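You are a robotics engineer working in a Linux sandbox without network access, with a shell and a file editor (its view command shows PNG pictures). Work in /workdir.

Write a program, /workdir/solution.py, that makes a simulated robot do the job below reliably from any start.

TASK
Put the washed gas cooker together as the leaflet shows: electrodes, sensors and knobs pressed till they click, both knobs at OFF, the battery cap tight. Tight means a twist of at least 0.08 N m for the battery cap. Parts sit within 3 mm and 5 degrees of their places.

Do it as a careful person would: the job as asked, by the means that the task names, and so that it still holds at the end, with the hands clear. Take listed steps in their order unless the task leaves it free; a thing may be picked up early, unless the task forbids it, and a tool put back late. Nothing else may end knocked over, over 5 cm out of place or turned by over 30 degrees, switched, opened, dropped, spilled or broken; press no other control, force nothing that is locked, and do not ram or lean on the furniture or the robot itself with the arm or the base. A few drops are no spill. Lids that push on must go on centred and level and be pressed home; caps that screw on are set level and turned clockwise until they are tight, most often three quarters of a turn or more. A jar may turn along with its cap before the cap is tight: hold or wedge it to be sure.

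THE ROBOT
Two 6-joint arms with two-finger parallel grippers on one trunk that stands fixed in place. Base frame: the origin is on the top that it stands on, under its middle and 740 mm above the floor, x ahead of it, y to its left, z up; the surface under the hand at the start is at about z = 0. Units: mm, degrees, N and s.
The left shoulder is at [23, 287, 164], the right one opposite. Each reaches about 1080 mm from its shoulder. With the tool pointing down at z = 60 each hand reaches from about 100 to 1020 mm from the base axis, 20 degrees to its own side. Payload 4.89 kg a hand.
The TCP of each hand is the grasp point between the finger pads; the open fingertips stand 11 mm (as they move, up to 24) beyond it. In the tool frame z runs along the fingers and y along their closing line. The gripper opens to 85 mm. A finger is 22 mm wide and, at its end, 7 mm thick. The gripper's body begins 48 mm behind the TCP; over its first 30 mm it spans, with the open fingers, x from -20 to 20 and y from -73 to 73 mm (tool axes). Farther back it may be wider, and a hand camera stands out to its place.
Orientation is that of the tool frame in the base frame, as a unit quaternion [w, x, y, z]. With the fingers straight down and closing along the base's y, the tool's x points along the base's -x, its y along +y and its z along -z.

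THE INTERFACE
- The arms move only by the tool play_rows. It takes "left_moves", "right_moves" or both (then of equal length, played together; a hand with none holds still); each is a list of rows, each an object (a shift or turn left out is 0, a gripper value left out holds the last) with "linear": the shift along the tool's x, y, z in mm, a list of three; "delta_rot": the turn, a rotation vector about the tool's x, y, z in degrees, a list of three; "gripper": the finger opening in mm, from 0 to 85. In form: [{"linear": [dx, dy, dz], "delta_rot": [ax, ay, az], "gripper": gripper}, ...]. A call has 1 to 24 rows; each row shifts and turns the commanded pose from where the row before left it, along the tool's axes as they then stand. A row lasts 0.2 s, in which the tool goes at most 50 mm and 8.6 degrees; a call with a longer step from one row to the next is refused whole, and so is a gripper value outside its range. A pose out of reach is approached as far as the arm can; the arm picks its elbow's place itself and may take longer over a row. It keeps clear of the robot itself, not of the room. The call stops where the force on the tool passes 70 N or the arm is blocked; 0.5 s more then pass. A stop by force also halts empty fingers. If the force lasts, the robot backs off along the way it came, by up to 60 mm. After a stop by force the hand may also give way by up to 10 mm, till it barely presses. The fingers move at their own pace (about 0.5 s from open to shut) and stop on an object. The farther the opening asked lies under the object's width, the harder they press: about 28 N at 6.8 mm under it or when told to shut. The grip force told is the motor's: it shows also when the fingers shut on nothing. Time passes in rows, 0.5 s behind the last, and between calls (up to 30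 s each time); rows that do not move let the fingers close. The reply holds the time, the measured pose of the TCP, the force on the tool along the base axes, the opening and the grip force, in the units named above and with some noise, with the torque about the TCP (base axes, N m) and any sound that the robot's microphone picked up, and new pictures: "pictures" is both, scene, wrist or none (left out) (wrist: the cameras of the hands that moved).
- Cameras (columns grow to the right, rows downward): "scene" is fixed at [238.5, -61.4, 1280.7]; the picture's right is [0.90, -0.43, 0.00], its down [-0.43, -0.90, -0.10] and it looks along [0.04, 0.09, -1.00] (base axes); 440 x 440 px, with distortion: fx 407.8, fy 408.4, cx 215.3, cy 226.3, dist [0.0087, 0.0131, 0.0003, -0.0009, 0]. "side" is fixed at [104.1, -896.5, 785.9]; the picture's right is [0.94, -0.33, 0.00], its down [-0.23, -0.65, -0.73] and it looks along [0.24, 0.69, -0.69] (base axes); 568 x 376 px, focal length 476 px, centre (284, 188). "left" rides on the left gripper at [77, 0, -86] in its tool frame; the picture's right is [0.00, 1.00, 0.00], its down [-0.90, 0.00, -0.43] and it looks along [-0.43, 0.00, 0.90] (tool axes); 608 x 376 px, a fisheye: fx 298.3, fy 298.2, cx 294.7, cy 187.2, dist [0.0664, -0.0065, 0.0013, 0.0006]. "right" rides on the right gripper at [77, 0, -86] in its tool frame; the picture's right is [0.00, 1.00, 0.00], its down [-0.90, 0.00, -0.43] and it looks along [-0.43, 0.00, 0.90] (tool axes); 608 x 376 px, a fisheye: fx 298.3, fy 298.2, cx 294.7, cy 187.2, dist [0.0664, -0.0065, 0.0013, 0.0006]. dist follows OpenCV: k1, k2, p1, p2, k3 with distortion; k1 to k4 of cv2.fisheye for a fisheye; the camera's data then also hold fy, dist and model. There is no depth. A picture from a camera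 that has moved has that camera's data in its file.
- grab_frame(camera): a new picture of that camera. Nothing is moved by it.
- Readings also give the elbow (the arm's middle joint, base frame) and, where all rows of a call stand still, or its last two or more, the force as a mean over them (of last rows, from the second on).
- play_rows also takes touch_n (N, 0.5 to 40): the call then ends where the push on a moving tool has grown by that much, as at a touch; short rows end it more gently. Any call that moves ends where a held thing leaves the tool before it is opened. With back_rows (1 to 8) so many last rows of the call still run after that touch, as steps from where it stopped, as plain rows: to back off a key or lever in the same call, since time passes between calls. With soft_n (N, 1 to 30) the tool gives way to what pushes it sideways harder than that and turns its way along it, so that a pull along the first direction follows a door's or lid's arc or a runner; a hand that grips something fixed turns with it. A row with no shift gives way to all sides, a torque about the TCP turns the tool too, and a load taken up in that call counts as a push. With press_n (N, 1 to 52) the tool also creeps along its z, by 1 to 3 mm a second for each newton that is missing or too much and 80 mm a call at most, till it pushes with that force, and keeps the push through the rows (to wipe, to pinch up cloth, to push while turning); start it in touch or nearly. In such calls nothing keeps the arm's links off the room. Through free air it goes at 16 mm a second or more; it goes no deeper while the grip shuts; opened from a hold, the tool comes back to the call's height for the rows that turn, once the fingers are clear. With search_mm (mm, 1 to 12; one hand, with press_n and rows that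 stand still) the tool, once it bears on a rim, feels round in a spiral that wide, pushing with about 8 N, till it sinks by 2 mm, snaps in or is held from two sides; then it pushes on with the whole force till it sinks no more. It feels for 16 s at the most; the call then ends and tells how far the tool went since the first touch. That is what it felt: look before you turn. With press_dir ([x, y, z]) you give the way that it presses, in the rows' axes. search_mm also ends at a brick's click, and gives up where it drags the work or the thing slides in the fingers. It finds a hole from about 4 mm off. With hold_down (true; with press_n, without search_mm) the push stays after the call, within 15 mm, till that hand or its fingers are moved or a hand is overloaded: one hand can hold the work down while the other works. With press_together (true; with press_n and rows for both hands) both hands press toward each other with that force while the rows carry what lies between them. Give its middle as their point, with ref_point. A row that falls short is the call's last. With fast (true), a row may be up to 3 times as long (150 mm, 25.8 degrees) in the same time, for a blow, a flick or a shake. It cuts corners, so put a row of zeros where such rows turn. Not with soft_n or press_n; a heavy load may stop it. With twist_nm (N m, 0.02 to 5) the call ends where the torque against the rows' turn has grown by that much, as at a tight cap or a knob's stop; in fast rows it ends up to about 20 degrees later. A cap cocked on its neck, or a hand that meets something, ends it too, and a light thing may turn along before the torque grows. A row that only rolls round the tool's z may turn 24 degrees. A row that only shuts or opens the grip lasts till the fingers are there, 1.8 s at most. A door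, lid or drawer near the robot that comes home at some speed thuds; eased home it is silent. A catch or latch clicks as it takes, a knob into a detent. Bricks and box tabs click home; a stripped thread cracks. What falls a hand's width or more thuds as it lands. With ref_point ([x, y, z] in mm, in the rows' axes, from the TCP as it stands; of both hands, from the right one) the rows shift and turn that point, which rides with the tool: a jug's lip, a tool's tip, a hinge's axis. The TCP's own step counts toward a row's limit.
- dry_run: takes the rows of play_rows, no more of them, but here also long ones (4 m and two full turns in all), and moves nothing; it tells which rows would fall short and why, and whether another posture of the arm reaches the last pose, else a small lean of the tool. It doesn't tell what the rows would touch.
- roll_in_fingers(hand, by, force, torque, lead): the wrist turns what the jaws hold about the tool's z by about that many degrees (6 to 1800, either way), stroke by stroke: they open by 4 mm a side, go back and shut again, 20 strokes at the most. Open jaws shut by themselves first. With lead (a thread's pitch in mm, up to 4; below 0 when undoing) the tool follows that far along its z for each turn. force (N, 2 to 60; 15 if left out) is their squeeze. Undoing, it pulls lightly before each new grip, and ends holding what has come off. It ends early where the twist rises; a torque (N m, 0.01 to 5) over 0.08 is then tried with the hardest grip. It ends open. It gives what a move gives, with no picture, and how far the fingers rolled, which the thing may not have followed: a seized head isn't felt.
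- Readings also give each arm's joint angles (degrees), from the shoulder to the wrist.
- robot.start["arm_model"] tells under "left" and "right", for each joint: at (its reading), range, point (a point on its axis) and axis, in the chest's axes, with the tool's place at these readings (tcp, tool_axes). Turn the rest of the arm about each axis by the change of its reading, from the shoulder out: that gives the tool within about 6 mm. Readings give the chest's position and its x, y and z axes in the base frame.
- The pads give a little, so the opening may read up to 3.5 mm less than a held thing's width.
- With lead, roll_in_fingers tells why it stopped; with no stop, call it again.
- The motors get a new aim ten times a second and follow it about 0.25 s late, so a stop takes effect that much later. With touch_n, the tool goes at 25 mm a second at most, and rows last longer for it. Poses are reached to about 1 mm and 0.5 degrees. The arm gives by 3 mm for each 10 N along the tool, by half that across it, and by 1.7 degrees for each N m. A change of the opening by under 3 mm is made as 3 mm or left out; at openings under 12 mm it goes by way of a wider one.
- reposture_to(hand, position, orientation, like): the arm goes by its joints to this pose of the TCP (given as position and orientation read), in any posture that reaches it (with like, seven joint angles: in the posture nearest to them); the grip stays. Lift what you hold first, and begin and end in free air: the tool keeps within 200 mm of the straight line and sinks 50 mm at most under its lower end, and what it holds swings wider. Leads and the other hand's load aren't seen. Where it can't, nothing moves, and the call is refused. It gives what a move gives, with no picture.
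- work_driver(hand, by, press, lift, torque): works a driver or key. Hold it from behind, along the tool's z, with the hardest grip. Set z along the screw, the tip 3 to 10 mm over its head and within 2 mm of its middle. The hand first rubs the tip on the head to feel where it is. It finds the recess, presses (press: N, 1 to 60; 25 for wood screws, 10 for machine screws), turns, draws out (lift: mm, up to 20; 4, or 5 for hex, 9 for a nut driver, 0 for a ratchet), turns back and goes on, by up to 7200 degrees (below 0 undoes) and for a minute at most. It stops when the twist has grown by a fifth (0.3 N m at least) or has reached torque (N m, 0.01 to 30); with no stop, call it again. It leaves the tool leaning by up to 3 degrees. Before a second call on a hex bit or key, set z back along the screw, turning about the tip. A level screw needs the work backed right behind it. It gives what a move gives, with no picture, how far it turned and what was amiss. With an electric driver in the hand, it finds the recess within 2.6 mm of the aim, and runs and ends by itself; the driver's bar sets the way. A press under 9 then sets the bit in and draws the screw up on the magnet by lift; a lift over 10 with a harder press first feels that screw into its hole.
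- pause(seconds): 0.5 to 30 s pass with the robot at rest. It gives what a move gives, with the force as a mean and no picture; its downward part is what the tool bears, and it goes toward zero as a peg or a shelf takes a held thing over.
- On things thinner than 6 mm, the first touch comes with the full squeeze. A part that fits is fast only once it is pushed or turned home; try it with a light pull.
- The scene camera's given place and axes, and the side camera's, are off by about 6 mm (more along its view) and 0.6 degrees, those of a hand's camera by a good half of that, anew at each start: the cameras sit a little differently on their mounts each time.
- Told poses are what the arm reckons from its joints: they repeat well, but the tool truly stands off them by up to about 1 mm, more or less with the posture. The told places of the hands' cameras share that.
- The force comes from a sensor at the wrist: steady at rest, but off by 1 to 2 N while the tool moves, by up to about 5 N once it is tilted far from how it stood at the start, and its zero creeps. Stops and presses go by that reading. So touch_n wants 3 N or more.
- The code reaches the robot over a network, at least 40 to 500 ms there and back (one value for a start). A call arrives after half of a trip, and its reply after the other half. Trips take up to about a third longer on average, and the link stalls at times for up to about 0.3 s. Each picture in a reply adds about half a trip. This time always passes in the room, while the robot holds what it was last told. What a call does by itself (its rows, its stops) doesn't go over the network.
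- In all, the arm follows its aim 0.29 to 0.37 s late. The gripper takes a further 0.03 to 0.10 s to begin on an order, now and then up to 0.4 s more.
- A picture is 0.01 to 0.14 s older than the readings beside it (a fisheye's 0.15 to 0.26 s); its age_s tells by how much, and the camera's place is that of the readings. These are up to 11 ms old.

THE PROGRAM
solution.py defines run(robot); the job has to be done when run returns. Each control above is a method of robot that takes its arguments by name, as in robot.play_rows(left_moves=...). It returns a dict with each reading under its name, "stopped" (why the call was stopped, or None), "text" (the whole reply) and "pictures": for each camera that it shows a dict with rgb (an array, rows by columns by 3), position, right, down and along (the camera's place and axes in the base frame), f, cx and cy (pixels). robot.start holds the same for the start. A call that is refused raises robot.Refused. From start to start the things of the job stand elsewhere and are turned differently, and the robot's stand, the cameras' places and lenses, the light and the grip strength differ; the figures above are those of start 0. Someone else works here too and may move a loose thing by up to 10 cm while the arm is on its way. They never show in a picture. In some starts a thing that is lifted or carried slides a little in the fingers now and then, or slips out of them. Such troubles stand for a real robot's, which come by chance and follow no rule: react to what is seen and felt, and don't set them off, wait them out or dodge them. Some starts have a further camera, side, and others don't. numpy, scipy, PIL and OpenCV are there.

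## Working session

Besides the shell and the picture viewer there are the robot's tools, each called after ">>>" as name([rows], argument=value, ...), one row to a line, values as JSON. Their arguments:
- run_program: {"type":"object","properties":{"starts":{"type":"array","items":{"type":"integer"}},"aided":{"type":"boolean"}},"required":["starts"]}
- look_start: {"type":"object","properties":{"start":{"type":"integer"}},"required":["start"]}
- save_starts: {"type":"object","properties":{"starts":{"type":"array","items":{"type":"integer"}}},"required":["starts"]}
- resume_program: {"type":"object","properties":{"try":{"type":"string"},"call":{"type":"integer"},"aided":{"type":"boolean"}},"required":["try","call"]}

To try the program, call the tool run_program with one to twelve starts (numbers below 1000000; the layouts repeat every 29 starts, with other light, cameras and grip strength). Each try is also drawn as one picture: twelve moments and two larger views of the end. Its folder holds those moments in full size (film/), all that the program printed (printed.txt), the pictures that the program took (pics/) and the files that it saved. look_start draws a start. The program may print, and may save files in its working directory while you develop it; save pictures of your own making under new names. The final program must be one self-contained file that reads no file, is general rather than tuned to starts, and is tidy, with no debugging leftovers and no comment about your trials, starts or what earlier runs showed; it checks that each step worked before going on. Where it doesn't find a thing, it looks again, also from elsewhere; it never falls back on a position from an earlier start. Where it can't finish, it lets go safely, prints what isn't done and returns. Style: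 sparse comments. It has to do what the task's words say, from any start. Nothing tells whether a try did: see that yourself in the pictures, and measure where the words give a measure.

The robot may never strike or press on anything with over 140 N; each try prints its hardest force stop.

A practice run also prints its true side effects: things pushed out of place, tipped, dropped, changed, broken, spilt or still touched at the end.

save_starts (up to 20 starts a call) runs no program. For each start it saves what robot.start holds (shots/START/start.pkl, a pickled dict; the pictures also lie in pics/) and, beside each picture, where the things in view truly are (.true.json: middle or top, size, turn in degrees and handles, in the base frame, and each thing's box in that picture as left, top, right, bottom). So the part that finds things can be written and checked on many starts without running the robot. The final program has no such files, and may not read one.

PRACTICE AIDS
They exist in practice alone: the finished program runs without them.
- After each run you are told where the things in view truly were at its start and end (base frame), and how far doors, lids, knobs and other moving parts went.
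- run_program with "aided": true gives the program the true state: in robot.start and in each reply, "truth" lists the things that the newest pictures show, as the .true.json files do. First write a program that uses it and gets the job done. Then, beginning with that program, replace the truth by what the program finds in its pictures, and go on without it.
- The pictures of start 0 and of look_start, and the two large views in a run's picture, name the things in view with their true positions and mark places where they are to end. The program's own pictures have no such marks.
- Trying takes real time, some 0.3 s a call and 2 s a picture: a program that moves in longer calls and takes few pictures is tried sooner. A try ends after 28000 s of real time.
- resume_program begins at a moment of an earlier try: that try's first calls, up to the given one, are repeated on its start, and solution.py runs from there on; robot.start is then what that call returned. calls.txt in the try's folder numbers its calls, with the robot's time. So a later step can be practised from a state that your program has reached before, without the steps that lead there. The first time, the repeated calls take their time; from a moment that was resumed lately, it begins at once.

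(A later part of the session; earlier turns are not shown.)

>>> run_program(starts=[224,225,226,227,228,229,230,231,232,233,234,235])

```text
start 224: the program ran to its end; ended at 1227 s after 364 calls; force stops 0; side effects: none; picture: runs/029_start224/film.png
truly, at the start (base frame, mm): gas cooker body middle [446.0, 100.0, 43.0], turned -90.0 degrees; large spill ring middle [393.0, 474.0, 8.0], turned -78.0 degrees; large burner head middle [193.0, -98.0, 10.0], turned 158.0 degrees; large flame ring middle [257.0, 485.0, 6.0], turned 167.0 degrees; large burner cap middle [188.0, -263.0, 7.0], turned -100.0 degrees; pan support middle [572.0, 447.0, 30.0], turned 100.0 degrees; knob bezel middle [190.0, 369.0, 4.0], turned 43.0 degrees; small spill ring middle [365.0, -210.0, 8.0], turned -162.0 degrees; small burner head middle [279.0, 620.0, 10.0], turned 11.0 degrees; small flame ring middle [408.0, -427.0, 6.0], turned 172.0 degrees; small burner cap middle [441.0, 609.0, 7.0], turned -117.0 degrees; pan support middle [540.0, -218.0, 30.0], turned -94.0 degrees; knob bezel middle [117.0, 80.0, 4.0], turned -35.0 degrees; ignition battery middle [203.0, 11.0, 25.0], turned 6.0 degrees; white spark electrode middle [227.0, 152.0, 4.0], turned 125.0 degrees; copper flame sensor middle [198.0, 68.0, 5.0], turned 22.0 degrees
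truly, at the end (base frame, mm): gas cooker body middle [446.0, 100.0, 43.0], turned -90.0 degrees; large spill ring middle [477.0, 203.0, 70.0], turned -137.0 degrees; large burner head middle [477.0, 204.0, 78.0], turned -143.0 degrees; large flame ring middle [477.0, 203.0, 89.0], turned 123.0 degrees; large burner cap middle [478.0, 203.0, 96.0], turned -131.0 degrees; pan support middle [477.0, 203.0, 92.0], turned 91.0 degrees; knob bezel middle [354.0, -4.0, 66.0], turned -57.0 degrees; small spill ring middle [477.0, -3.0, 70.0], turned -161.0 degrees; small burner head middle [477.0, -3.0, 78.0], turned -64.0 degrees; small flame ring middle [477.0, -3.0, 89.0], turned 67.0 degrees; small burner cap middle [478.0, -4.0, 96.0], turned -162.0 degrees; pan support middle [478.0, -3.0, 92.0], turned -90.0 degrees; knob bezel middle [354.0, 202.0, 66.0], turned 39.0 degrees; white spark electrode middle [499.0, 19.0, 86.0], turned 108.0 degrees; copper flame sensor middle [504.0, 176.0, 86.0], turned 87.0 degrees; gas knob middle [354.0, -3.0, 83.0], turned -90.0 degrees
knob bezel: it slipped out of the fingers

start 225: the program ran to its end; ended at 1238 s after 369 calls; force stops 0; side effects: none; picture: runs/029_start225/film.png
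truly, at the start (base frame, mm): gas cooker body middle [460.0, -117.0, 43.0], turned -90.0 degrees; large spill ring middle [161.0, 210.0, 8.0], turned 127.0 degrees; large burner head middle [298.0, -562.0, 10.0], turned 55.0 degrees; large flame ring middle [387.0, 413.0, 6.0], turned -141.0 degrees; large burner cap middle [501.0, -463.0, 7.0], turned -116.0 degrees; pan support middle [582.0, 238.0, 30.0], turned -91.0 degrees; knob bezel middle [131.0, 25.0, 4.0], turned 121.0 degrees; small spill ring middle [263.0, -434.0, 8.0], turned -160.0 degrees; small burner head middle [399.0, 272.0, 10.0], turned 119.0 degrees; small flame ring middle [159.0, -554.0, 6.0], turned 60.0 degrees; small burner cap middle [562.0, 413.0, 7.0], turned -6.0 degrees; pan support middle [677.0, -462.0, 30.0], turned 44.0 degrees; knob bezel middle [110.0, -193.0, 4.0], turned -60.0 degrees; ignition battery middle [149.0, -69.0, 25.0], turned 113.0 degrees; white spark electrode middle [277.0, -7.0, 5.0], turned 74.0 degrees; copper flame sensor middle [286.0, -108.0, 5.0], turned -120.0 degrees
truly, at the end (base frame, mm): gas cooker body middle [460.0, -116.0, 43.0], turned -90.0 degrees; large spill ring middle [493.0, -14.0, 70.0], turned 97.0 degrees; large burner head middle [492.0, -14.0, 78.0], turned 115.0 degrees; large flame ring middle [493.0, -14.0, 89.0], turned 158.0 degrees; large burner cap middle [493.0, -14.0, 96.0], turned -86.0 degrees; pan support middle [491.0, -220.0, 92.0], turned -91.0 degrees; knob bezel middle [368.0, -219.0, 66.0], turned 75.0 degrees; small spill ring middle [490.0, -219.0, 70.0], turned 140.0 degrees; small burner head middle [490.0, -219.0, 78.0], turned 58.0 degrees; small flame ring middle [491.0, -219.0, 89.0], turned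 104.0 degrees; small burner cap middle [491.0, -220.0, 96.0], turned -51.0 degrees; pan support middle [493.0, -14.0, 92.0], turned 89.0 degrees; knob bezel middle [368.0, -13.0, 66.0], turned -75.0 degrees; ignition battery middle [368.0, -116.0, 57.0], turned 83.0 degrees; white spark electrode middle [513.0, -198.0, 86.0], turned 87.0 degrees; copper flame sensor middle [512.0, -242.0, 86.0], turned -119.0 degrees
flame sensor: it is not in the hand

start 226: the program ran to its end; ended at 1339 s after 380 calls; force stops 0; side effects: none; picture: runs/029_start226/film.png
truly, at the start (base frame, mm): gas cooker body middle [453.0, 14.0, 43.0], turned -92.0 degrees; large spill ring middle [222.0, 356.0, 8.0], turned 170.0 degrees; large burner head middle [244.0, -453.0, 10.0], turned -5.0 degrees; large flame ring middle [446.0, 339.0, 6.0], turned 179.0 degrees; large burner cap middle [403.0, -534.0, 7.0], turned -84.0 degrees; pan support middle [589.0, 402.0, 30.0], turned -169.0 degrees; knob bezel middle [152.0, 122.0, 4.0], turned 153.0 degrees; small spill ring middle [360.0, -298.0, 8.0], turned -68.0 degrees; small burner head middle [286.0, 537.0, 10.0], turned 132.0 degrees; small flame ring middle [238.0, -237.0, 6.0], turned 50.0 degrees; small burner cap middle [358.0, 471.0, 7.0], turned -176.0 degrees; pan support middle [608.0, -356.0, 30.0], turned -102.0 degrees; knob bezel middle [144.0, -283.0, 4.0], turned 4.0 degrees; ignition battery middle [133.0, 8.0, 25.0], turned -36.0 degrees; white spark electrode middle [149.0, 143.0, 13.0], turned 66.0 degrees; copper flame sensor middle [272.0, -19.0, 5.0], turned 63.0 degrees
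truly, at the end (base frame, mm): gas cooker body middle [453.0, 14.0, 43.0], turned -92.0 degrees; large spill ring middle [488.0, 115.0, 70.0], turned 71.0 degrees; large burner head middle [488.0, 116.0, 78.0], turned 125.0 degrees; large flame ring middle [488.0, 115.0, 89.0], turned 161.0 degrees; large burner cap middle [488.0, 115.0, 96.0], turned -10.0 degrees; pan support middle [487.0, 115.0, 92.0], turned 178.0 degrees; knob bezel middle [365.0, 120.0, 66.0], turned 136.0 degrees; small spill ring middle [480.0, -90.0, 70.0], turned -40.0 degrees; small burner head middle [480.0, -90.0, 78.0], turned 115.0 degrees; small flame ring middle [480.0, -91.0, 89.0], turned 32.0 degrees; small burner cap middle [481.0, -90.0, 96.0], turned 151.0 degrees; pan support middle [480.0, -90.0, 92.0], turned -92.0 degrees; knob bezel middle [357.0, -85.0, 66.0], turned 103.0 degrees; ignition battery middle [361.0, 17.0, 57.0], turned -22.0 degrees; white spark electrode middle [503.0, -69.0, 86.0], turned 59.0 degrees; copper flame sensor middle [501.0, -113.0, 86.0], turned -87.0 degrees
large spill ring: it slipped out of the fingers

start 227: the program ran to its end; ended at 5412 s after 913 calls; force stops 0; side effects: none; picture: runs/029_start227/film.png
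truly, at the start (base frame, mm): gas cooker body middle [455.0, 24.0, 43.0], turned -93.0 degrees; large spill ring middle [306.0, 333.0, 8.0], turned 92.0 degrees; large burner head middle [181.0, -374.0, 10.0], turned 83.0 degrees; large flame ring middle [179.0, 356.0, 6.0], turned 118.0 degrees; large burner cap middle [365.0, -429.0, 7.0], turned -73.0 degrees; pan support middle [644.0, 393.0, 30.0], turned 80.0 degrees; knob bezel middle [41.0, 102.0, 4.0], turned 35.0 degrees; small spill ring middle [309.0, -282.0, 8.0], turned -100.0 degrees; small burner head middle [247.0, 151.0, 10.0], turned -114.0 degrees; small flame ring middle [529.0, -543.0, 6.0], turned -89.0 degrees; small burner cap middle [439.0, 285.0, 7.0], turned -109.0 degrees; pan support middle [570.0, -362.0, 30.0], turned -54.0 degrees; knob bezel middle [119.0, -163.0, 4.0], turned -48.0 degrees; ignition battery middle [160.0, -21.0, 25.0], turned -163.0 degrees; white spark electrode middle [276.0, 29.0, 5.0], turned -91.0 degrees; copper flame sensor middle [226.0, -183.0, 5.0], turned 121.0 degrees
truly, at the end (base frame, mm): gas cooker body middle [455.0, 24.0, 43.0], turned -93.0 degrees; large spill ring middle [306.0, 333.0, 8.0], turned 92.0 degrees; large burner head middle [291.0, -496.0, 10.0], turned 53.0 degrees; large flame ring middle [179.0, 356.0, 6.0], turned 118.0 degrees; large burner cap middle [365.0, -429.0, 7.0], turned -73.0 degrees; pan support middle [644.0, 393.0, 30.0], turned 80.0 degrees; knob bezel middle [41.0, 102.0, 4.0], turned 35.0 degrees; small spill ring middle [309.0, -282.0, 8.0], turned -100.0 degrees; small burner head middle [247.0, 151.0, 10.0], turned -114.0 degrees; small flame ring middle [529.0, -543.0, 6.0], turned -89.0 degrees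; small burner cap middle [439.0, 285.0, 7.0], turned -109.0 degrees; pan support middle [570.0, -362.0, 30.0], turned -54.0 degrees; knob bezel middle [119.0, -163.0, 4.0], turned -48.0 degrees; ignition battery middle [160.0, -21.0, 25.0], turned -163.0 degrees; white spark electrode middle [310.0, -36.0, 5.0], turned 180.0 degrees; gas knob middle [145.0, 155.0, 12.0], turned -16.0 degrees
spark electrode: it is not in the hand
spark electrode: there is no room to grip it
spark electrode: there is no room to grip it
spark electrode: there is no room to grip it
spark electrode: it had to be sought
spark electrode: there is no room to grip it
spark electrode: it had to be sought
spark electrode: there is no room to grip it
spark electrode: there is no room to grip it
spark electrode: there is no room to grip it
spark electrode: it had to be sought
spark electrode: it had to be sought
spark electrode: there is no room to grip it
spark electrode: it is not in the hand
Stopped, as the spark electrode could not be fitted. Not fitted: spark electrode, large spill ring, small spill ring, large burner head, small burner head, large flame ring, small flame ring, large burner cap, small burner cap, pan support, pan support, knob bezel, knob bezel, battery, gas knob, gas knob, battery cap.

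start 228: the program ran to its end; ended at 1331 s after 382 calls; force stops 0; side effects: none; picture: runs/029_start228/film.png
truly, at the start (base frame, mm): gas cooker body middle [449.0, -45.0, 43.0], turned -89.0 degrees; large spill ring middle [339.0, 291.0, 8.0], turned -105.0 degrees; large burner head middle [311.0, -528.0, 10.0], turned -161.0 degrees; large flame ring middle [254.0, 439.0, 6.0], turned 178.0 degrees; large burner cap middle [416.0, -514.0, 7.0], turned -90.0 degrees; pan support middle [598.0, 302.0, 30.0], turned 158.0 degrees; knob bezel middle [64.0, 263.0, 4.0], turned -136.0 degrees; small spill ring middle [344.0, -372.0, 8.0], turned -15.0 degrees; small burner head middle [123.0, 173.0, 10.0], turned 103.0 degrees; small flame ring middle [224.0, -446.0, 6.0], turned -68.0 degrees; small burner cap middle [371.0, 432.0, 7.0], turned 123.0 degrees; pan support middle [589.0, -403.0, 30.0], turned -43.0 degrees; knob bezel middle [98.0, -191.0, 4.0], turned 94.0 degrees; ignition battery middle [285.0, -23.0, 25.0], turned -75.0 degrees; white spark electrode middle [173.0, -27.0, 5.0], turned 106.0 degrees; copper flame sensor middle [155.0, -69.0, 5.0], turned -158.0 degrees
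truly, at the end (base frame, mm): gas cooker body middle [449.0, -45.0, 43.0], turned -89.0 degrees; large spill ring middle [479.0, 58.0, 70.0], turned -179.0 degrees; large burner head middle [479.0, 58.0, 78.0], turned -151.0 degrees; large flame ring middle [479.0, 58.0, 89.0], turned 179.0 degrees; large burner cap middle [479.0, 58.0, 96.0], turned -60.0 degrees; pan support middle [482.0, -148.0, 92.0], turned 91.0 degrees; knob bezel middle [357.0, -149.0, 66.0], turned 90.0 degrees; small spill ring middle [481.0, -148.0, 70.0], turned -29.0 degrees; small burner head middle [481.0, -148.0, 78.0], turned 148.0 degrees; small flame ring middle [481.0, -148.0, 89.0], turned 29.0 degrees; small burner cap middle [482.0, -149.0, 96.0], turned 154.0 degrees; pan support middle [479.0, 57.0, 92.0], turned 1.0 degrees; knob bezel middle [356.0, 57.0, 66.0], turned 80.0 degrees; ignition battery middle [356.0, -46.0, 57.0], turned -120.0 degrees; white spark electrode middle [503.0, -125.0, 86.0], turned 69.0 degrees; copper flame sensor middle [506.0, 31.0, 86.0], turned -81.0 degrees
large burner head: the right arm was stopped on its way
small flame ring: the left arm was stopped on its way

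start 229: the program ran to its end; ended at 1349 s after 390 calls; force stops 0; side effects: none; picture: runs/029_start229/film.png
truly, at the start (base frame, mm): gas cooker body middle [448.0, 124.0, 43.0], turned -90.0 degrees; large spill ring middle [307.0, 426.0, 8.0], turned 8.0 degrees; large burner head middle [198.0, -395.0, 10.0], turned 32.0 degrees; large flame ring middle [410.0, 563.0, 6.0], turned 98.0 degrees; large burner cap middle [465.0, -423.0, 7.0], turned -88.0 degrees; pan support middle [591.0, 464.0, 30.0], turned 76.0 degrees; knob bezel middle [183.0, 430.0, 4.0], turned -2.0 degrees; small spill ring middle [383.0, -201.0, 8.0], turned -115.0 degrees; small burner head middle [16.0, 280.0, 10.0], turned -33.0 degrees; small flame ring middle [369.0, -377.0, 6.0], turned 25.0 degrees; small burner cap middle [264.0, 548.0, 7.0], turned -87.0 degrees; pan support middle [612.0, -247.0, 30.0], turned -154.0 degrees; knob bezel middle [164.0, -224.0, 4.0], turned -20.0 degrees; ignition battery middle [167.0, 38.0, 25.0], turned -95.0 degrees; white spark electrode middle [220.0, 224.0, 5.0], turned -79.0 degrees; copper flame sensor middle [276.0, -22.0, 5.0], turned -91.0 degrees
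truly, at the end (base frame, mm): gas cooker body middle [449.0, 124.0, 43.0], turned -90.0 degrees; large spill ring middle [479.0, 226.0, 70.0], turned -96.0 degrees; large burner head middle [479.0, 227.0, 78.0], turned -177.0 degrees; large flame ring middle [479.0, 227.0, 89.0], turned 54.0 degrees; large burner cap middle [480.0, 227.0, 96.0], turned -12.0 degrees; pan support middle [479.0, 227.0, 92.0], turned 91.0 degrees; knob bezel middle [357.0, 20.0, 66.0], turned -150.0 degrees; small spill ring middle [481.0, 21.0, 70.0], turned -118.0 degrees; small burner head middle [480.0, 21.0, 78.0], turned -93.0 degrees; small flame ring middle [481.0, 21.0, 89.0], turned 86.0 degrees; small burner cap middle [481.0, 21.0, 96.0], turned -147.0 degrees; pan support middle [480.0, 21.0, 92.0], turned -89.0 degrees; knob bezel middle [356.0, 226.0, 66.0], turned -35.0 degrees; ignition battery middle [357.0, 122.0, 57.0], turned -65.0 degrees; copper flame sensor middle [503.0, -1.0, 86.0], turned 147.0 degrees; gas knob middle [358.0, 20.0, 83.0], turned -88.0 degrees
small spill ring: it slipped out of the fingers
small spill ring: it slipped out of the fingers

start 230: the program ran to its end; ended at 1400 s after 394 calls; force stops 0; side effects: none; picture: runs/029_start230/film.png
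truly, at the start (base frame, mm): gas cooker body middle [449.0, 213.0, 43.0], turned -91.0 degrees; large spill ring middle [377.0, 529.0, 8.0], turned -75.0 degrees; large burner head middle [141.0, -259.0, 10.0], turned -140.0 degrees; large flame ring middle [295.0, 715.0, 6.0], turned 51.0 degrees; large burner cap middle [402.0, -232.0, 7.0], turned 69.0 degrees; pan support middle [601.0, 628.0, 30.0], turned -94.0 degrees; knob bezel middle [120.0, 534.0, 4.0], turned -163.0 degrees; small spill ring middle [323.0, -100.0, 8.0], turned -72.0 degrees; small burner head middle [54.0, 237.0, 10.0], turned -118.0 degrees; small flame ring middle [303.0, -339.0, 6.0], turned 88.0 degrees; small burner cap middle [468.0, 680.0, 7.0], turned 11.0 degrees; pan support middle [569.0, -110.0, 30.0], turned 173.0 degrees; knob bezel middle [197.0, -151.0, 4.0], turned -136.0 degrees; ignition battery middle [275.0, 278.0, 25.0], turned -58.0 degrees; white spark electrode middle [213.0, 325.0, 5.0], turned -74.0 degrees; copper flame sensor middle [169.0, 171.0, 5.0], turned 75.0 degrees
truly, at the end (base frame, mm): gas cooker body middle [448.0, 213.0, 43.0], turned -91.0 degrees; large spill ring middle [481.0, 315.0, 70.0], turned -167.0 degrees; large burner head middle [482.0, 316.0, 78.0], turned -21.0 degrees; large flame ring middle [482.0, 316.0, 89.0], turned -26.0 degrees; large burner cap middle [482.0, 315.0, 96.0], turned 113.0 degrees; pan support middle [482.0, 316.0, 92.0], turned -91.0 degrees; knob bezel middle [355.0, 112.0, 66.0], turned -76.0 degrees; small spill ring middle [477.0, 110.0, 70.0], turned -126.0 degrees; small burner head middle [478.0, 110.0, 78.0], turned -30.0 degrees; small flame ring middle [478.0, 110.0, 89.0], turned 101.0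 degrees; small burner cap middle [478.0, 109.0, 96.0], turned -21.0 degrees; pan support middle [478.0, 109.0, 92.0], turned 179.0 degrees; knob bezel middle [359.0, 318.0, 66.0], turned -63.0 degrees; ignition battery middle [356.0, 215.0, 57.0], turned -74.0 degrees; white spark electrode middle [509.0, 342.0, 86.0], turned 92.0 degrees; copper flame sensor middle [508.0, 288.0, 86.0], turned 62.0 degrees
small spill ring: it slipped out of the fingers
small spill ring: it slipped out of the fingers
small spill ring: the left arm was stopped on its way

start 231: the program ran to its end; ended at 1421 s after 413 calls; force stops 0; side effects: none; picture: runs/029_start231/film.png
truly, at the start (base frame, mm): gas cooker body middle [448.0, -81.0, 43.0], turned -92.0 degrees; large spill ring middle [318.0, 257.0, 8.0], turned -75.0 degrees; large burner head middle [272.0, -471.0, 10.0], turned -101.0 degrees; large flame ring middle [522.0, 224.0, 6.0], turned 146.0 degrees; large burner cap middle [380.0, -538.0, 7.0], turned -42.0 degrees; pan support middle [507.0, 381.0, 30.0], turned -98.0 degrees; knob bezel middle [193.0, 181.0, 4.0], turned 1.0 degrees; small spill ring middle [402.0, -392.0, 8.0], turned 92.0 degrees; small burner head middle [126.0, 285.0, 10.0], turned -93.0 degrees; small flame ring middle [399.0, -629.0, 6.0], turned 88.0 degrees; small burner cap middle [333.0, 454.0, 7.0], turned 160.0 degrees; pan support middle [622.0, -464.0, 30.0], turned -60.0 degrees; knob bezel middle [190.0, -409.0, 4.0], turned 99.0 degrees; ignition battery middle [141.0, -133.0, 25.0], turned -54.0 degrees; white spark electrode middle [260.0, 75.0, 5.0], turned 59.0 degrees; copper flame sensor middle [239.0, -139.0, 26.0], turned -89.0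 degrees
truly, at the end (base frame, mm): gas cooker body middle [448.0, -81.0, 43.0], turned -92.0 degrees; large spill ring middle [483.0, 22.0, 70.0], turned 154.0 degrees; large burner head middle [482.0, 21.0, 78.0], turned 47.0 degrees; large flame ring middle [483.0, 21.0, 89.0], turned 159.0 degrees; large burner cap middle [483.0, 20.0, 96.0], turned 2.0 degrees; pan support middle [474.0, -186.0, 92.0], turned 178.0 degrees; knob bezel middle [360.0, 26.0, 66.0], turned -47.0 degrees; small spill ring middle [475.0, -185.0, 70.0], turned 138.0 degrees; small burner head middle [475.0, -184.0, 78.0], turned 129.0 degrees; small flame ring middle [475.0, -184.0, 89.0], turned 101.0 degrees; small burner cap middle [476.0, -185.0, 96.0], turned -172.0 degrees; pan support middle [483.0, 21.0, 92.0], turned -2.0 degrees; knob bezel middle [353.0, -181.0, 66.0], turned -99.0 degrees; ignition battery middle [356.0, -78.0, 57.0], turned -71.0 degrees; white spark electrode middle [511.0, 47.0, 86.0], turned 62.0 degrees; copper flame sensor middle [509.0, -7.0, 86.0], turned -65.0 degrees
flame sensor: it is not in the hand
large spill ring: the left arm was stopped on its way
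large spill ring: it slipped out of the fingers
small spill ring: it slipped out of the fingers

start 232: the program ran to its end; ended at 1346 s after 384 calls; force stops 0; side effects: none; picture: runs/029_start232/film.png
truly, at the start (base frame, mm): gas cooker body middle [455.0, 11.0, 43.0], turned -91.0 degrees; large spill ring middle [190.0, 294.0, 8.0], turned 101.0 degrees; large burner head middle [272.0, -484.0, 10.0], turned 13.0 degrees; large flame ring middle [40.0, 190.0, 6.0], turned -7.0 degrees; large burner cap middle [525.0, -531.0, 7.0], turned -2.0 degrees; pan support middle [500.0, 354.0, 30.0], turned -168.0 degrees; knob bezel middle [140.0, -5.0, 4.0], turned -41.0 degrees; small spill ring middle [362.0, -334.0, 8.0], turned -120.0 degrees; small burner head middle [307.0, 471.0, 10.0], turned 83.0 degrees; small flame ring middle [193.0, -415.0, 6.0], turned -15.0 degrees; small burner cap middle [450.0, 529.0, 7.0], turned -156.0 degrees; pan support middle [580.0, -330.0, 30.0], turned 13.0 degrees; knob bezel middle [242.0, -214.0, 4.0], turned 176.0 degrees; ignition battery middle [244.0, 0.0, 29.0], turned -90.0 degrees; white spark electrode middle [257.0, 154.0, 5.0], turned 135.0 degrees; copper flame sensor middle [289.0, -122.0, 5.0], turned -90.0 degrees
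truly, at the end (base frame, mm): gas cooker body middle [455.0, 11.0, 43.0], turned -91.0 degrees; large spill ring middle [489.0, 114.0, 70.0], turned 24.0 degrees; large burner head middle [488.0, 113.0, 78.0], turned 162.0 degrees; large flame ring middle [489.0, 113.0, 89.0], turned 52.0 degrees; large burner cap middle [489.0, 113.0, 96.0], turned 72.0 degrees; pan support middle [489.0, 113.0, 92.0], turned 179.0 degrees; knob bezel middle [365.0, 115.0, 66.0], turned -8.0 degrees; small spill ring middle [485.0, -92.0, 70.0], turned -74.0 degrees; small burner head middle [484.0, -93.0, 78.0], turned 36.0 degrees; small flame ring middle [484.0, -93.0, 89.0], turned -32.0 degrees; small burner cap middle [485.0, -93.0, 96.0], turned -98.0 degrees; pan support middle [485.0, -93.0, 92.0], turned 89.0 degrees; knob bezel middle [362.0, -91.0, 66.0], turned -95.0 degrees; ignition battery middle [363.0, 12.0, 57.0], turned -76.0 degrees; copper flame sensor middle [515.0, 86.0, 86.0], turned -138.0 degrees; gas knob middle [365.0, 116.0, 83.0], turned -93.0 degrees
large spill ring: it slipped out of the fingers
small spill ring: it slipped out of the fingers

start 233: the program ran to its end; ended at 1184 s after 381 calls; force stops 0; side effects: none; picture: runs/029_start233/film.png
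truly, at the start (base frame, mm): gas cooker body middle [441.0, 10.0, 43.0], turned -86.0 degrees; large spill ring middle [372.0, 371.0, 8.0], turned 163.0 degrees; large burner head middle [179.0, -376.0, 10.0], turned 129.0 degrees; large flame ring middle [530.0, 527.0, 6.0], turned 67.0 degrees; large burner cap middle [403.0, -495.0, 7.0], turned -134.0 degrees; pan support middle [599.0, 359.0, 30.0], turned -97.0 degrees; knob bezel middle [23.0, 176.0, 4.0], turned 126.0 degrees; small spill ring middle [362.0, -357.0, 8.0], turned -79.0 degrees; small burner head middle [223.0, 441.0, 10.0], turned -81.0 degrees; small flame ring middle [256.0, -495.0, 6.0], turned -99.0 degrees; small burner cap middle [222.0, 505.0, 7.0], turned 89.0 degrees; pan support middle [584.0, -335.0, 30.0], turned 109.0 degrees; knob bezel middle [35.0, -140.0, 4.0], turned -132.0 degrees; ignition battery middle [139.0, -19.0, 25.0], turned -154.0 degrees; white spark electrode middle [241.0, 143.0, 5.0], turned -99.0 degrees; copper flame sensor middle [177.0, -10.0, 5.0], turned -131.0 degrees
truly, at the end (base frame, mm): gas cooker body middle [441.0, 10.0, 43.0], turned -86.0 degrees; large spill ring middle [464.0, 115.0, 70.0], turned 107.0 degrees; large burner head middle [465.0, 115.0, 78.0], turned -62.0 degrees; large flame ring middle [465.0, 115.0, 89.0], turned 11.0 degrees; large burner cap middle [465.0, 114.0, 96.0], turned -73.0 degrees; pan support middle [465.0, 115.0, 92.0], turned -86.0 degrees; knob bezel middle [341.0, 106.0, 66.0], turned -169.0 degrees; small spill ring middle [479.0, -90.0, 70.0], turned -45.0 degrees; small burner head middle [480.0, -91.0, 78.0], turned 149.0 degrees; small flame ring middle [480.0, -91.0, 89.0], turned -139.0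 degrees; small burner cap middle [480.0, -91.0, 96.0], turned 117.0 degrees; pan support middle [480.0, -91.0, 92.0], turned -176.0 degrees; knob bezel middle [357.0, -100.0, 66.0], turned -158.0 degrees; ignition battery middle [348.0, 3.0, 57.0], turned -150.0 degrees; copper flame sensor middle [493.0, 90.0, 86.0], turned 72.0 degrees; gas knob middle [357.0, -100.0, 83.0], turned -86.0 degrees
small burner cap: the left arm was stopped on its way

start 234: the program ran to its end; ended at 1165 s after 358 calls; force stops 0; side effects: none; picture: runs/029_start234/film.png
truly, at the start (base frame, mm): gas cooker body middle [457.0, 194.0, 43.0], turned -88.0 degrees; large spill ring middle [207.0, 515.0, 8.0], turned -172.0 degrees; large burner head middle [404.0, -369.0, 10.0], turned -92.0 degrees; large flame ring middle [335.0, 664.0, 6.0], turned -38.0 degrees; large burner cap middle [427.0, -223.0, 7.0], turned -4.0 degrees; pan support middle [563.0, 522.0, 30.0], turned -77.0 degrees; knob bezel middle [139.0, 139.0, 4.0], turned 27.0 degrees; small spill ring middle [138.0, -191.0, 8.0], turned -28.0 degrees; small burner head middle [238.0, 733.0, 10.0], turned -121.0 degrees; small flame ring middle [159.0, -56.0, 6.0], turned -105.0 degrees; small burner cap middle [368.0, 541.0, 7.0], turned 46.0 degrees; pan support middle [580.0, -131.0, 30.0], turned -97.0 degrees; knob bezel middle [264.0, -310.0, 4.0], turned 175.0 degrees; ignition battery middle [219.0, 318.0, 25.0], turned -161.0 degrees; white spark electrode middle [180.0, 297.0, 5.0], turned 78.0 degrees; copper flame sensor middle [141.0, 247.0, 5.0], turned -8.0 degrees
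truly, at the end (base frame, mm): gas cooker body middle [457.0, 194.0, 43.0], turned -88.0 degrees; large spill ring middle [485.0, 297.0, 70.0], turned 39.0 degrees; large burner head middle [485.0, 298.0, 78.0], turned 75.0 degrees; large flame ring middle [485.0, 298.0, 89.0], turned -97.0 degrees; large burner cap middle [486.0, 298.0, 96.0], turned 46.0 degrees; pan support middle [486.0, 298.0, 92.0], turned -88.0 degrees; knob bezel middle [361.0, 294.0, 66.0], turned 77.0 degrees; small spill ring middle [491.0, 91.0, 70.0], turned -101.0 degrees; small burner head middle [492.0, 91.0, 78.0], turned 169.0 degrees; small flame ring middle [492.0, 92.0, 89.0], turned -43.0 degrees; small burner cap middle [492.0, 92.0, 96.0], turned 2.0 degrees; pan support middle [491.0, 91.0, 92.0], turned -89.0 degrees; knob bezel middle [369.0, 88.0, 66.0], turned -79.0 degrees; copper flame sensor middle [514.0, 70.0, 86.0], turned -18.0 degrees; gas knob middle [368.0, 88.0, 83.0], turned -89.0 degrees; white spark electrode middle [513.0, 115.0, 86.0], turned 68.0 degrees
flame sensor: it slipped out of the fingers
large burner cap: it slipped out of the fingers

start 235: the program ran to its end; ended at 1049 s after 334 calls; force stops 0; side effects: none; picture: runs/029_start235/film.png
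truly, at the start (base frame, mm): gas cooker body middle [440.0, 4.0, 43.0], turned -88.0 degrees; large spill ring middle [329.0, 339.0, 8.0], turned -142.0 degrees; large burner head middle [230.0, -309.0, 10.0], turned 61.0 degrees; large flame ring middle [325.0, 509.0, 6.0], turned 129.0 degrees; large burner cap middle [501.0, -509.0, 7.0], turned -86.0 degrees; pan support middle [537.0, 342.0, 30.0], turned -73.0 degrees; knob bezel middle [93.0, 145.0, 4.0], turned 70.0 degrees; small spill ring middle [362.0, -300.0, 8.0], turned -80.0 degrees; small burner head middle [81.0, 277.0, 10.0], turned -139.0 degrees; small flame ring middle [68.0, -260.0, 6.0], turned -154.0 degrees; small burner cap middle [415.0, 543.0, 7.0], turned 58.0 degrees; pan support middle [617.0, -341.0, 30.0], turned -109.0 degrees; knob bezel middle [357.0, -424.0, 4.0], turned 160.0 degrees; ignition battery middle [174.0, 149.0, 25.0], turned 44.0 degrees; white spark electrode middle [118.0, 8.0, 5.0], turned 15.0 degrees; copper flame sensor middle [178.0, 19.0, 5.0], turned -97.0 degrees
truly, at the end (base frame, mm): gas cooker body middle [440.0, 4.0, 43.0], turned -88.0 degrees; large spill ring middle [468.0, 107.0, 70.0], turned 130.0 degrees; large burner head middle [467.0, 108.0, 78.0], turned -146.0 degrees; large flame ring middle [467.0, 108.0, 89.0], turned 86.0 degrees; large burner cap middle [467.0, 108.0, 96.0], turned -24.0 degrees; pan support middle [468.0, 107.0, 92.0], turned -89.0 degrees; knob bezel middle [352.0, -102.0, 66.0], turned -33.0 degrees; small spill ring middle [474.0, -99.0, 70.0], turned -34.0 degrees; small burner head middle [475.0, -99.0, 78.0], turned 103.0 degrees; small flame ring middle [475.0, -99.0, 89.0], turned 132.0 degrees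; small burner cap middle [474.0, -99.0, 96.0], turned -165.0 degrees; pan support middle [475.0, -99.0, 92.0], turned -88.0 degrees; knob bezel middle [344.0, 104.0, 66.0], turned -124.0 degrees; ignition battery middle [347.0, 0.0, 57.0], turned 15.0 degrees; white spark electrode middle [496.0, -75.0, 86.0], turned 73.0 degrees; copper flame sensor middle [495.0, 81.0, 86.0], turned 68.0 degrees
```

```bash
cd /workdir && cmp solution.py runs/029_start235/solution.py && echo same && for d in runs/029_*; do echo "== $d"; tail -n 2 $d/printed.txt | cut -c1-160; grep -c roll_in_fingers $d/calls.txt; done; tail -n 14 runs/029_start235/calls.txt | cut -c1-260; ls runs/029_start235/film
```

```text
same
== runs/029_start224
knob bezel: it slipped out of the fingers
3
== runs/029_start225
flame sensor: it is not in the hand
3
== runs/029_start226
large spill ring: it slipped out of the fingers
3
== runs/029_start227
spark electrode: it is not in the hand
Stopped, as the spark electrode could not be fitted. Not fitted: spark electrode, large spill ring, small spill ring, large burner head, small burner head, larg
0
== runs/029_start228
large burner head: the right arm was stopped on its way
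small flame ring: the left arm was stopped on its way
3
== runs/029_start229
small spill ring: it slipped out of the fingers
small spill ring: it slipped out of the fingers
3
== runs/029_start230
small spill ring: it slipped out of the fingers
small spill ring: the left arm was stopped on its way
3
== runs/029_start231
large spill ring: it slipped out of the fingers
small spill ring: it slipped out of the fingers
3
== runs/029_start232
large spill ring: it slipped out of the fingers
small spill ring: it slipped out of the fingers
3
== runs/029_start233
small burner cap: the left arm was stopped on its way
3
== runs/029_start234
flame sensor: it slipped out of the fingers
large burner cap: it slipped out of the fingers
3
== runs/029_start235
3
321 1000.3 s roll_in_fingers
322 1001.2 s play_rows
323 1003.0 s play_rows
324 1007.5 s play_rows
325 1011.6 s play_rows
326 1015.6 s play_rows
327 1019.7 s play_rows
328 1025.5 s play_rows
329 1029.8 s play_rows
330 1033.9 s play_rows
331 1037.9 s play_rows
332 1042.0 s play_rows
333 1047.8 s play_rows
334 1049.3 s play_rows
00_0s.png
01_27s.png
02_72s.png
03_108s.png
04_166s.png
05_214s.png
06_305s.png
07_384s.png
08_505s.png
09_626s.png
10_857s.png
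11_1049s.png
```

View /workdir/runs/029_start227/film.png

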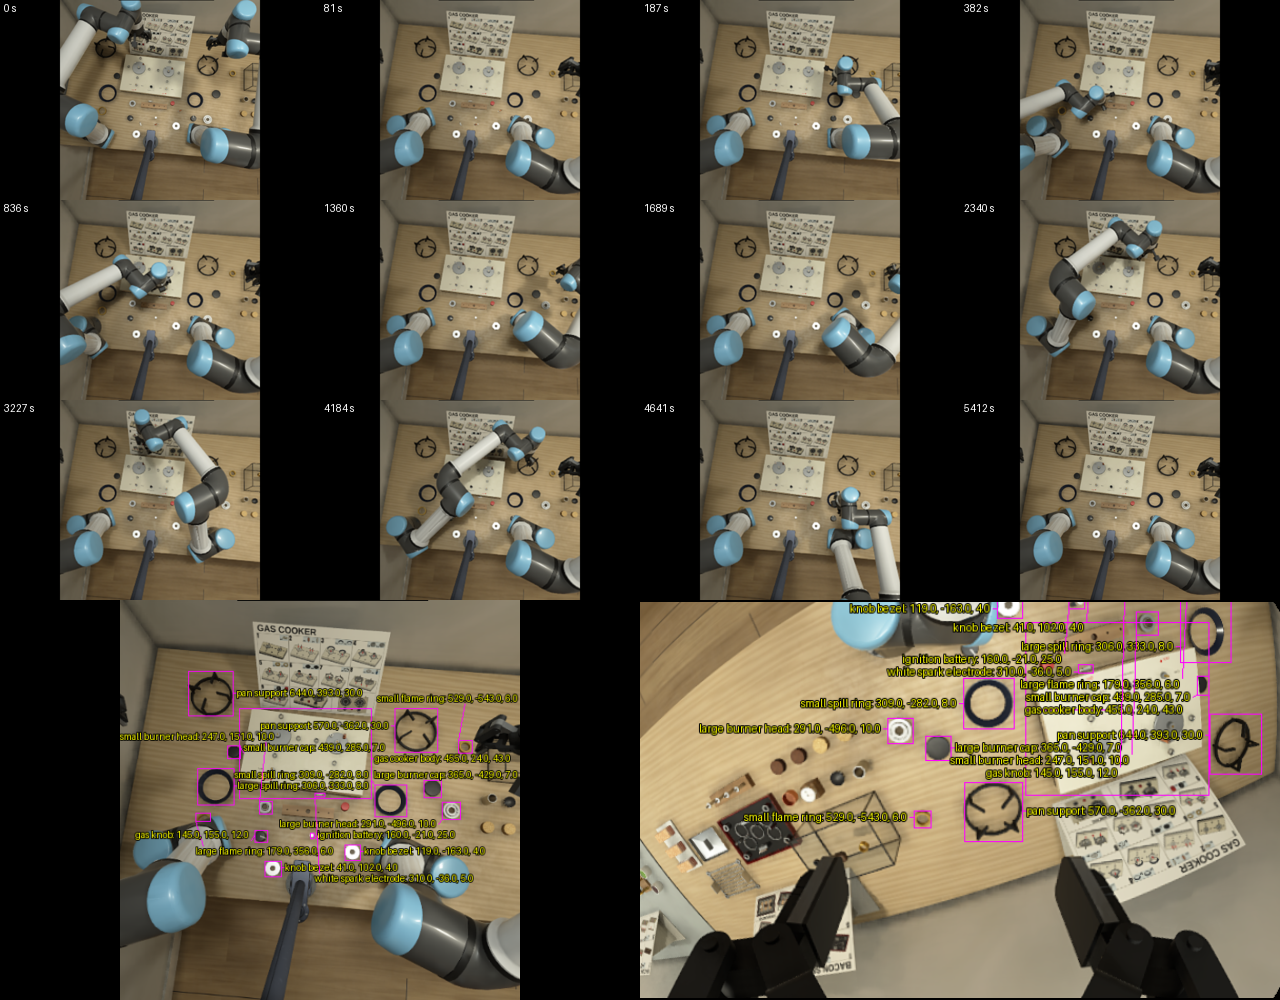

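View /workdir/runs/029_start235/film.png

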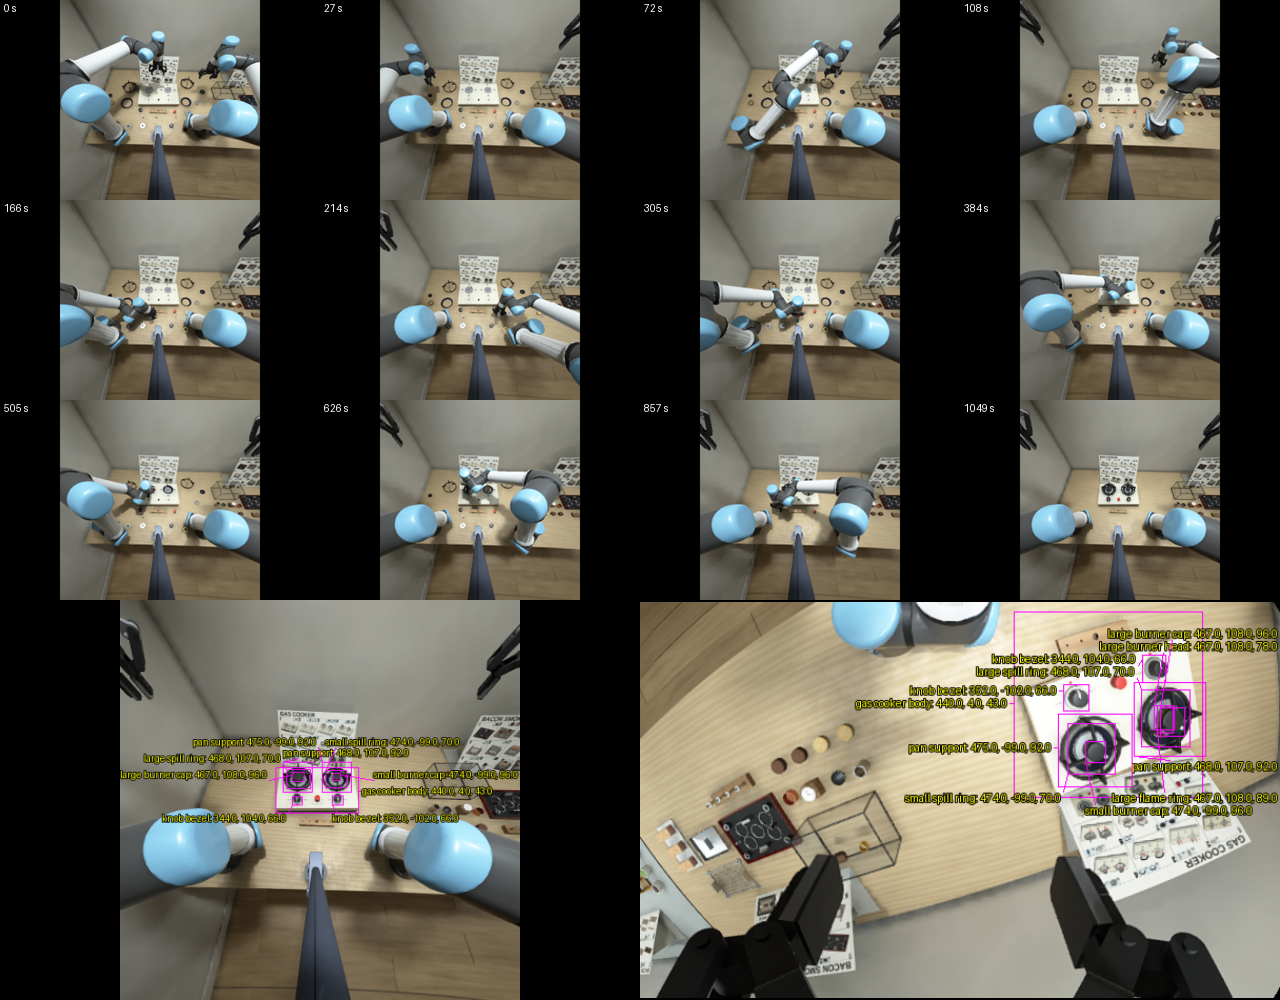

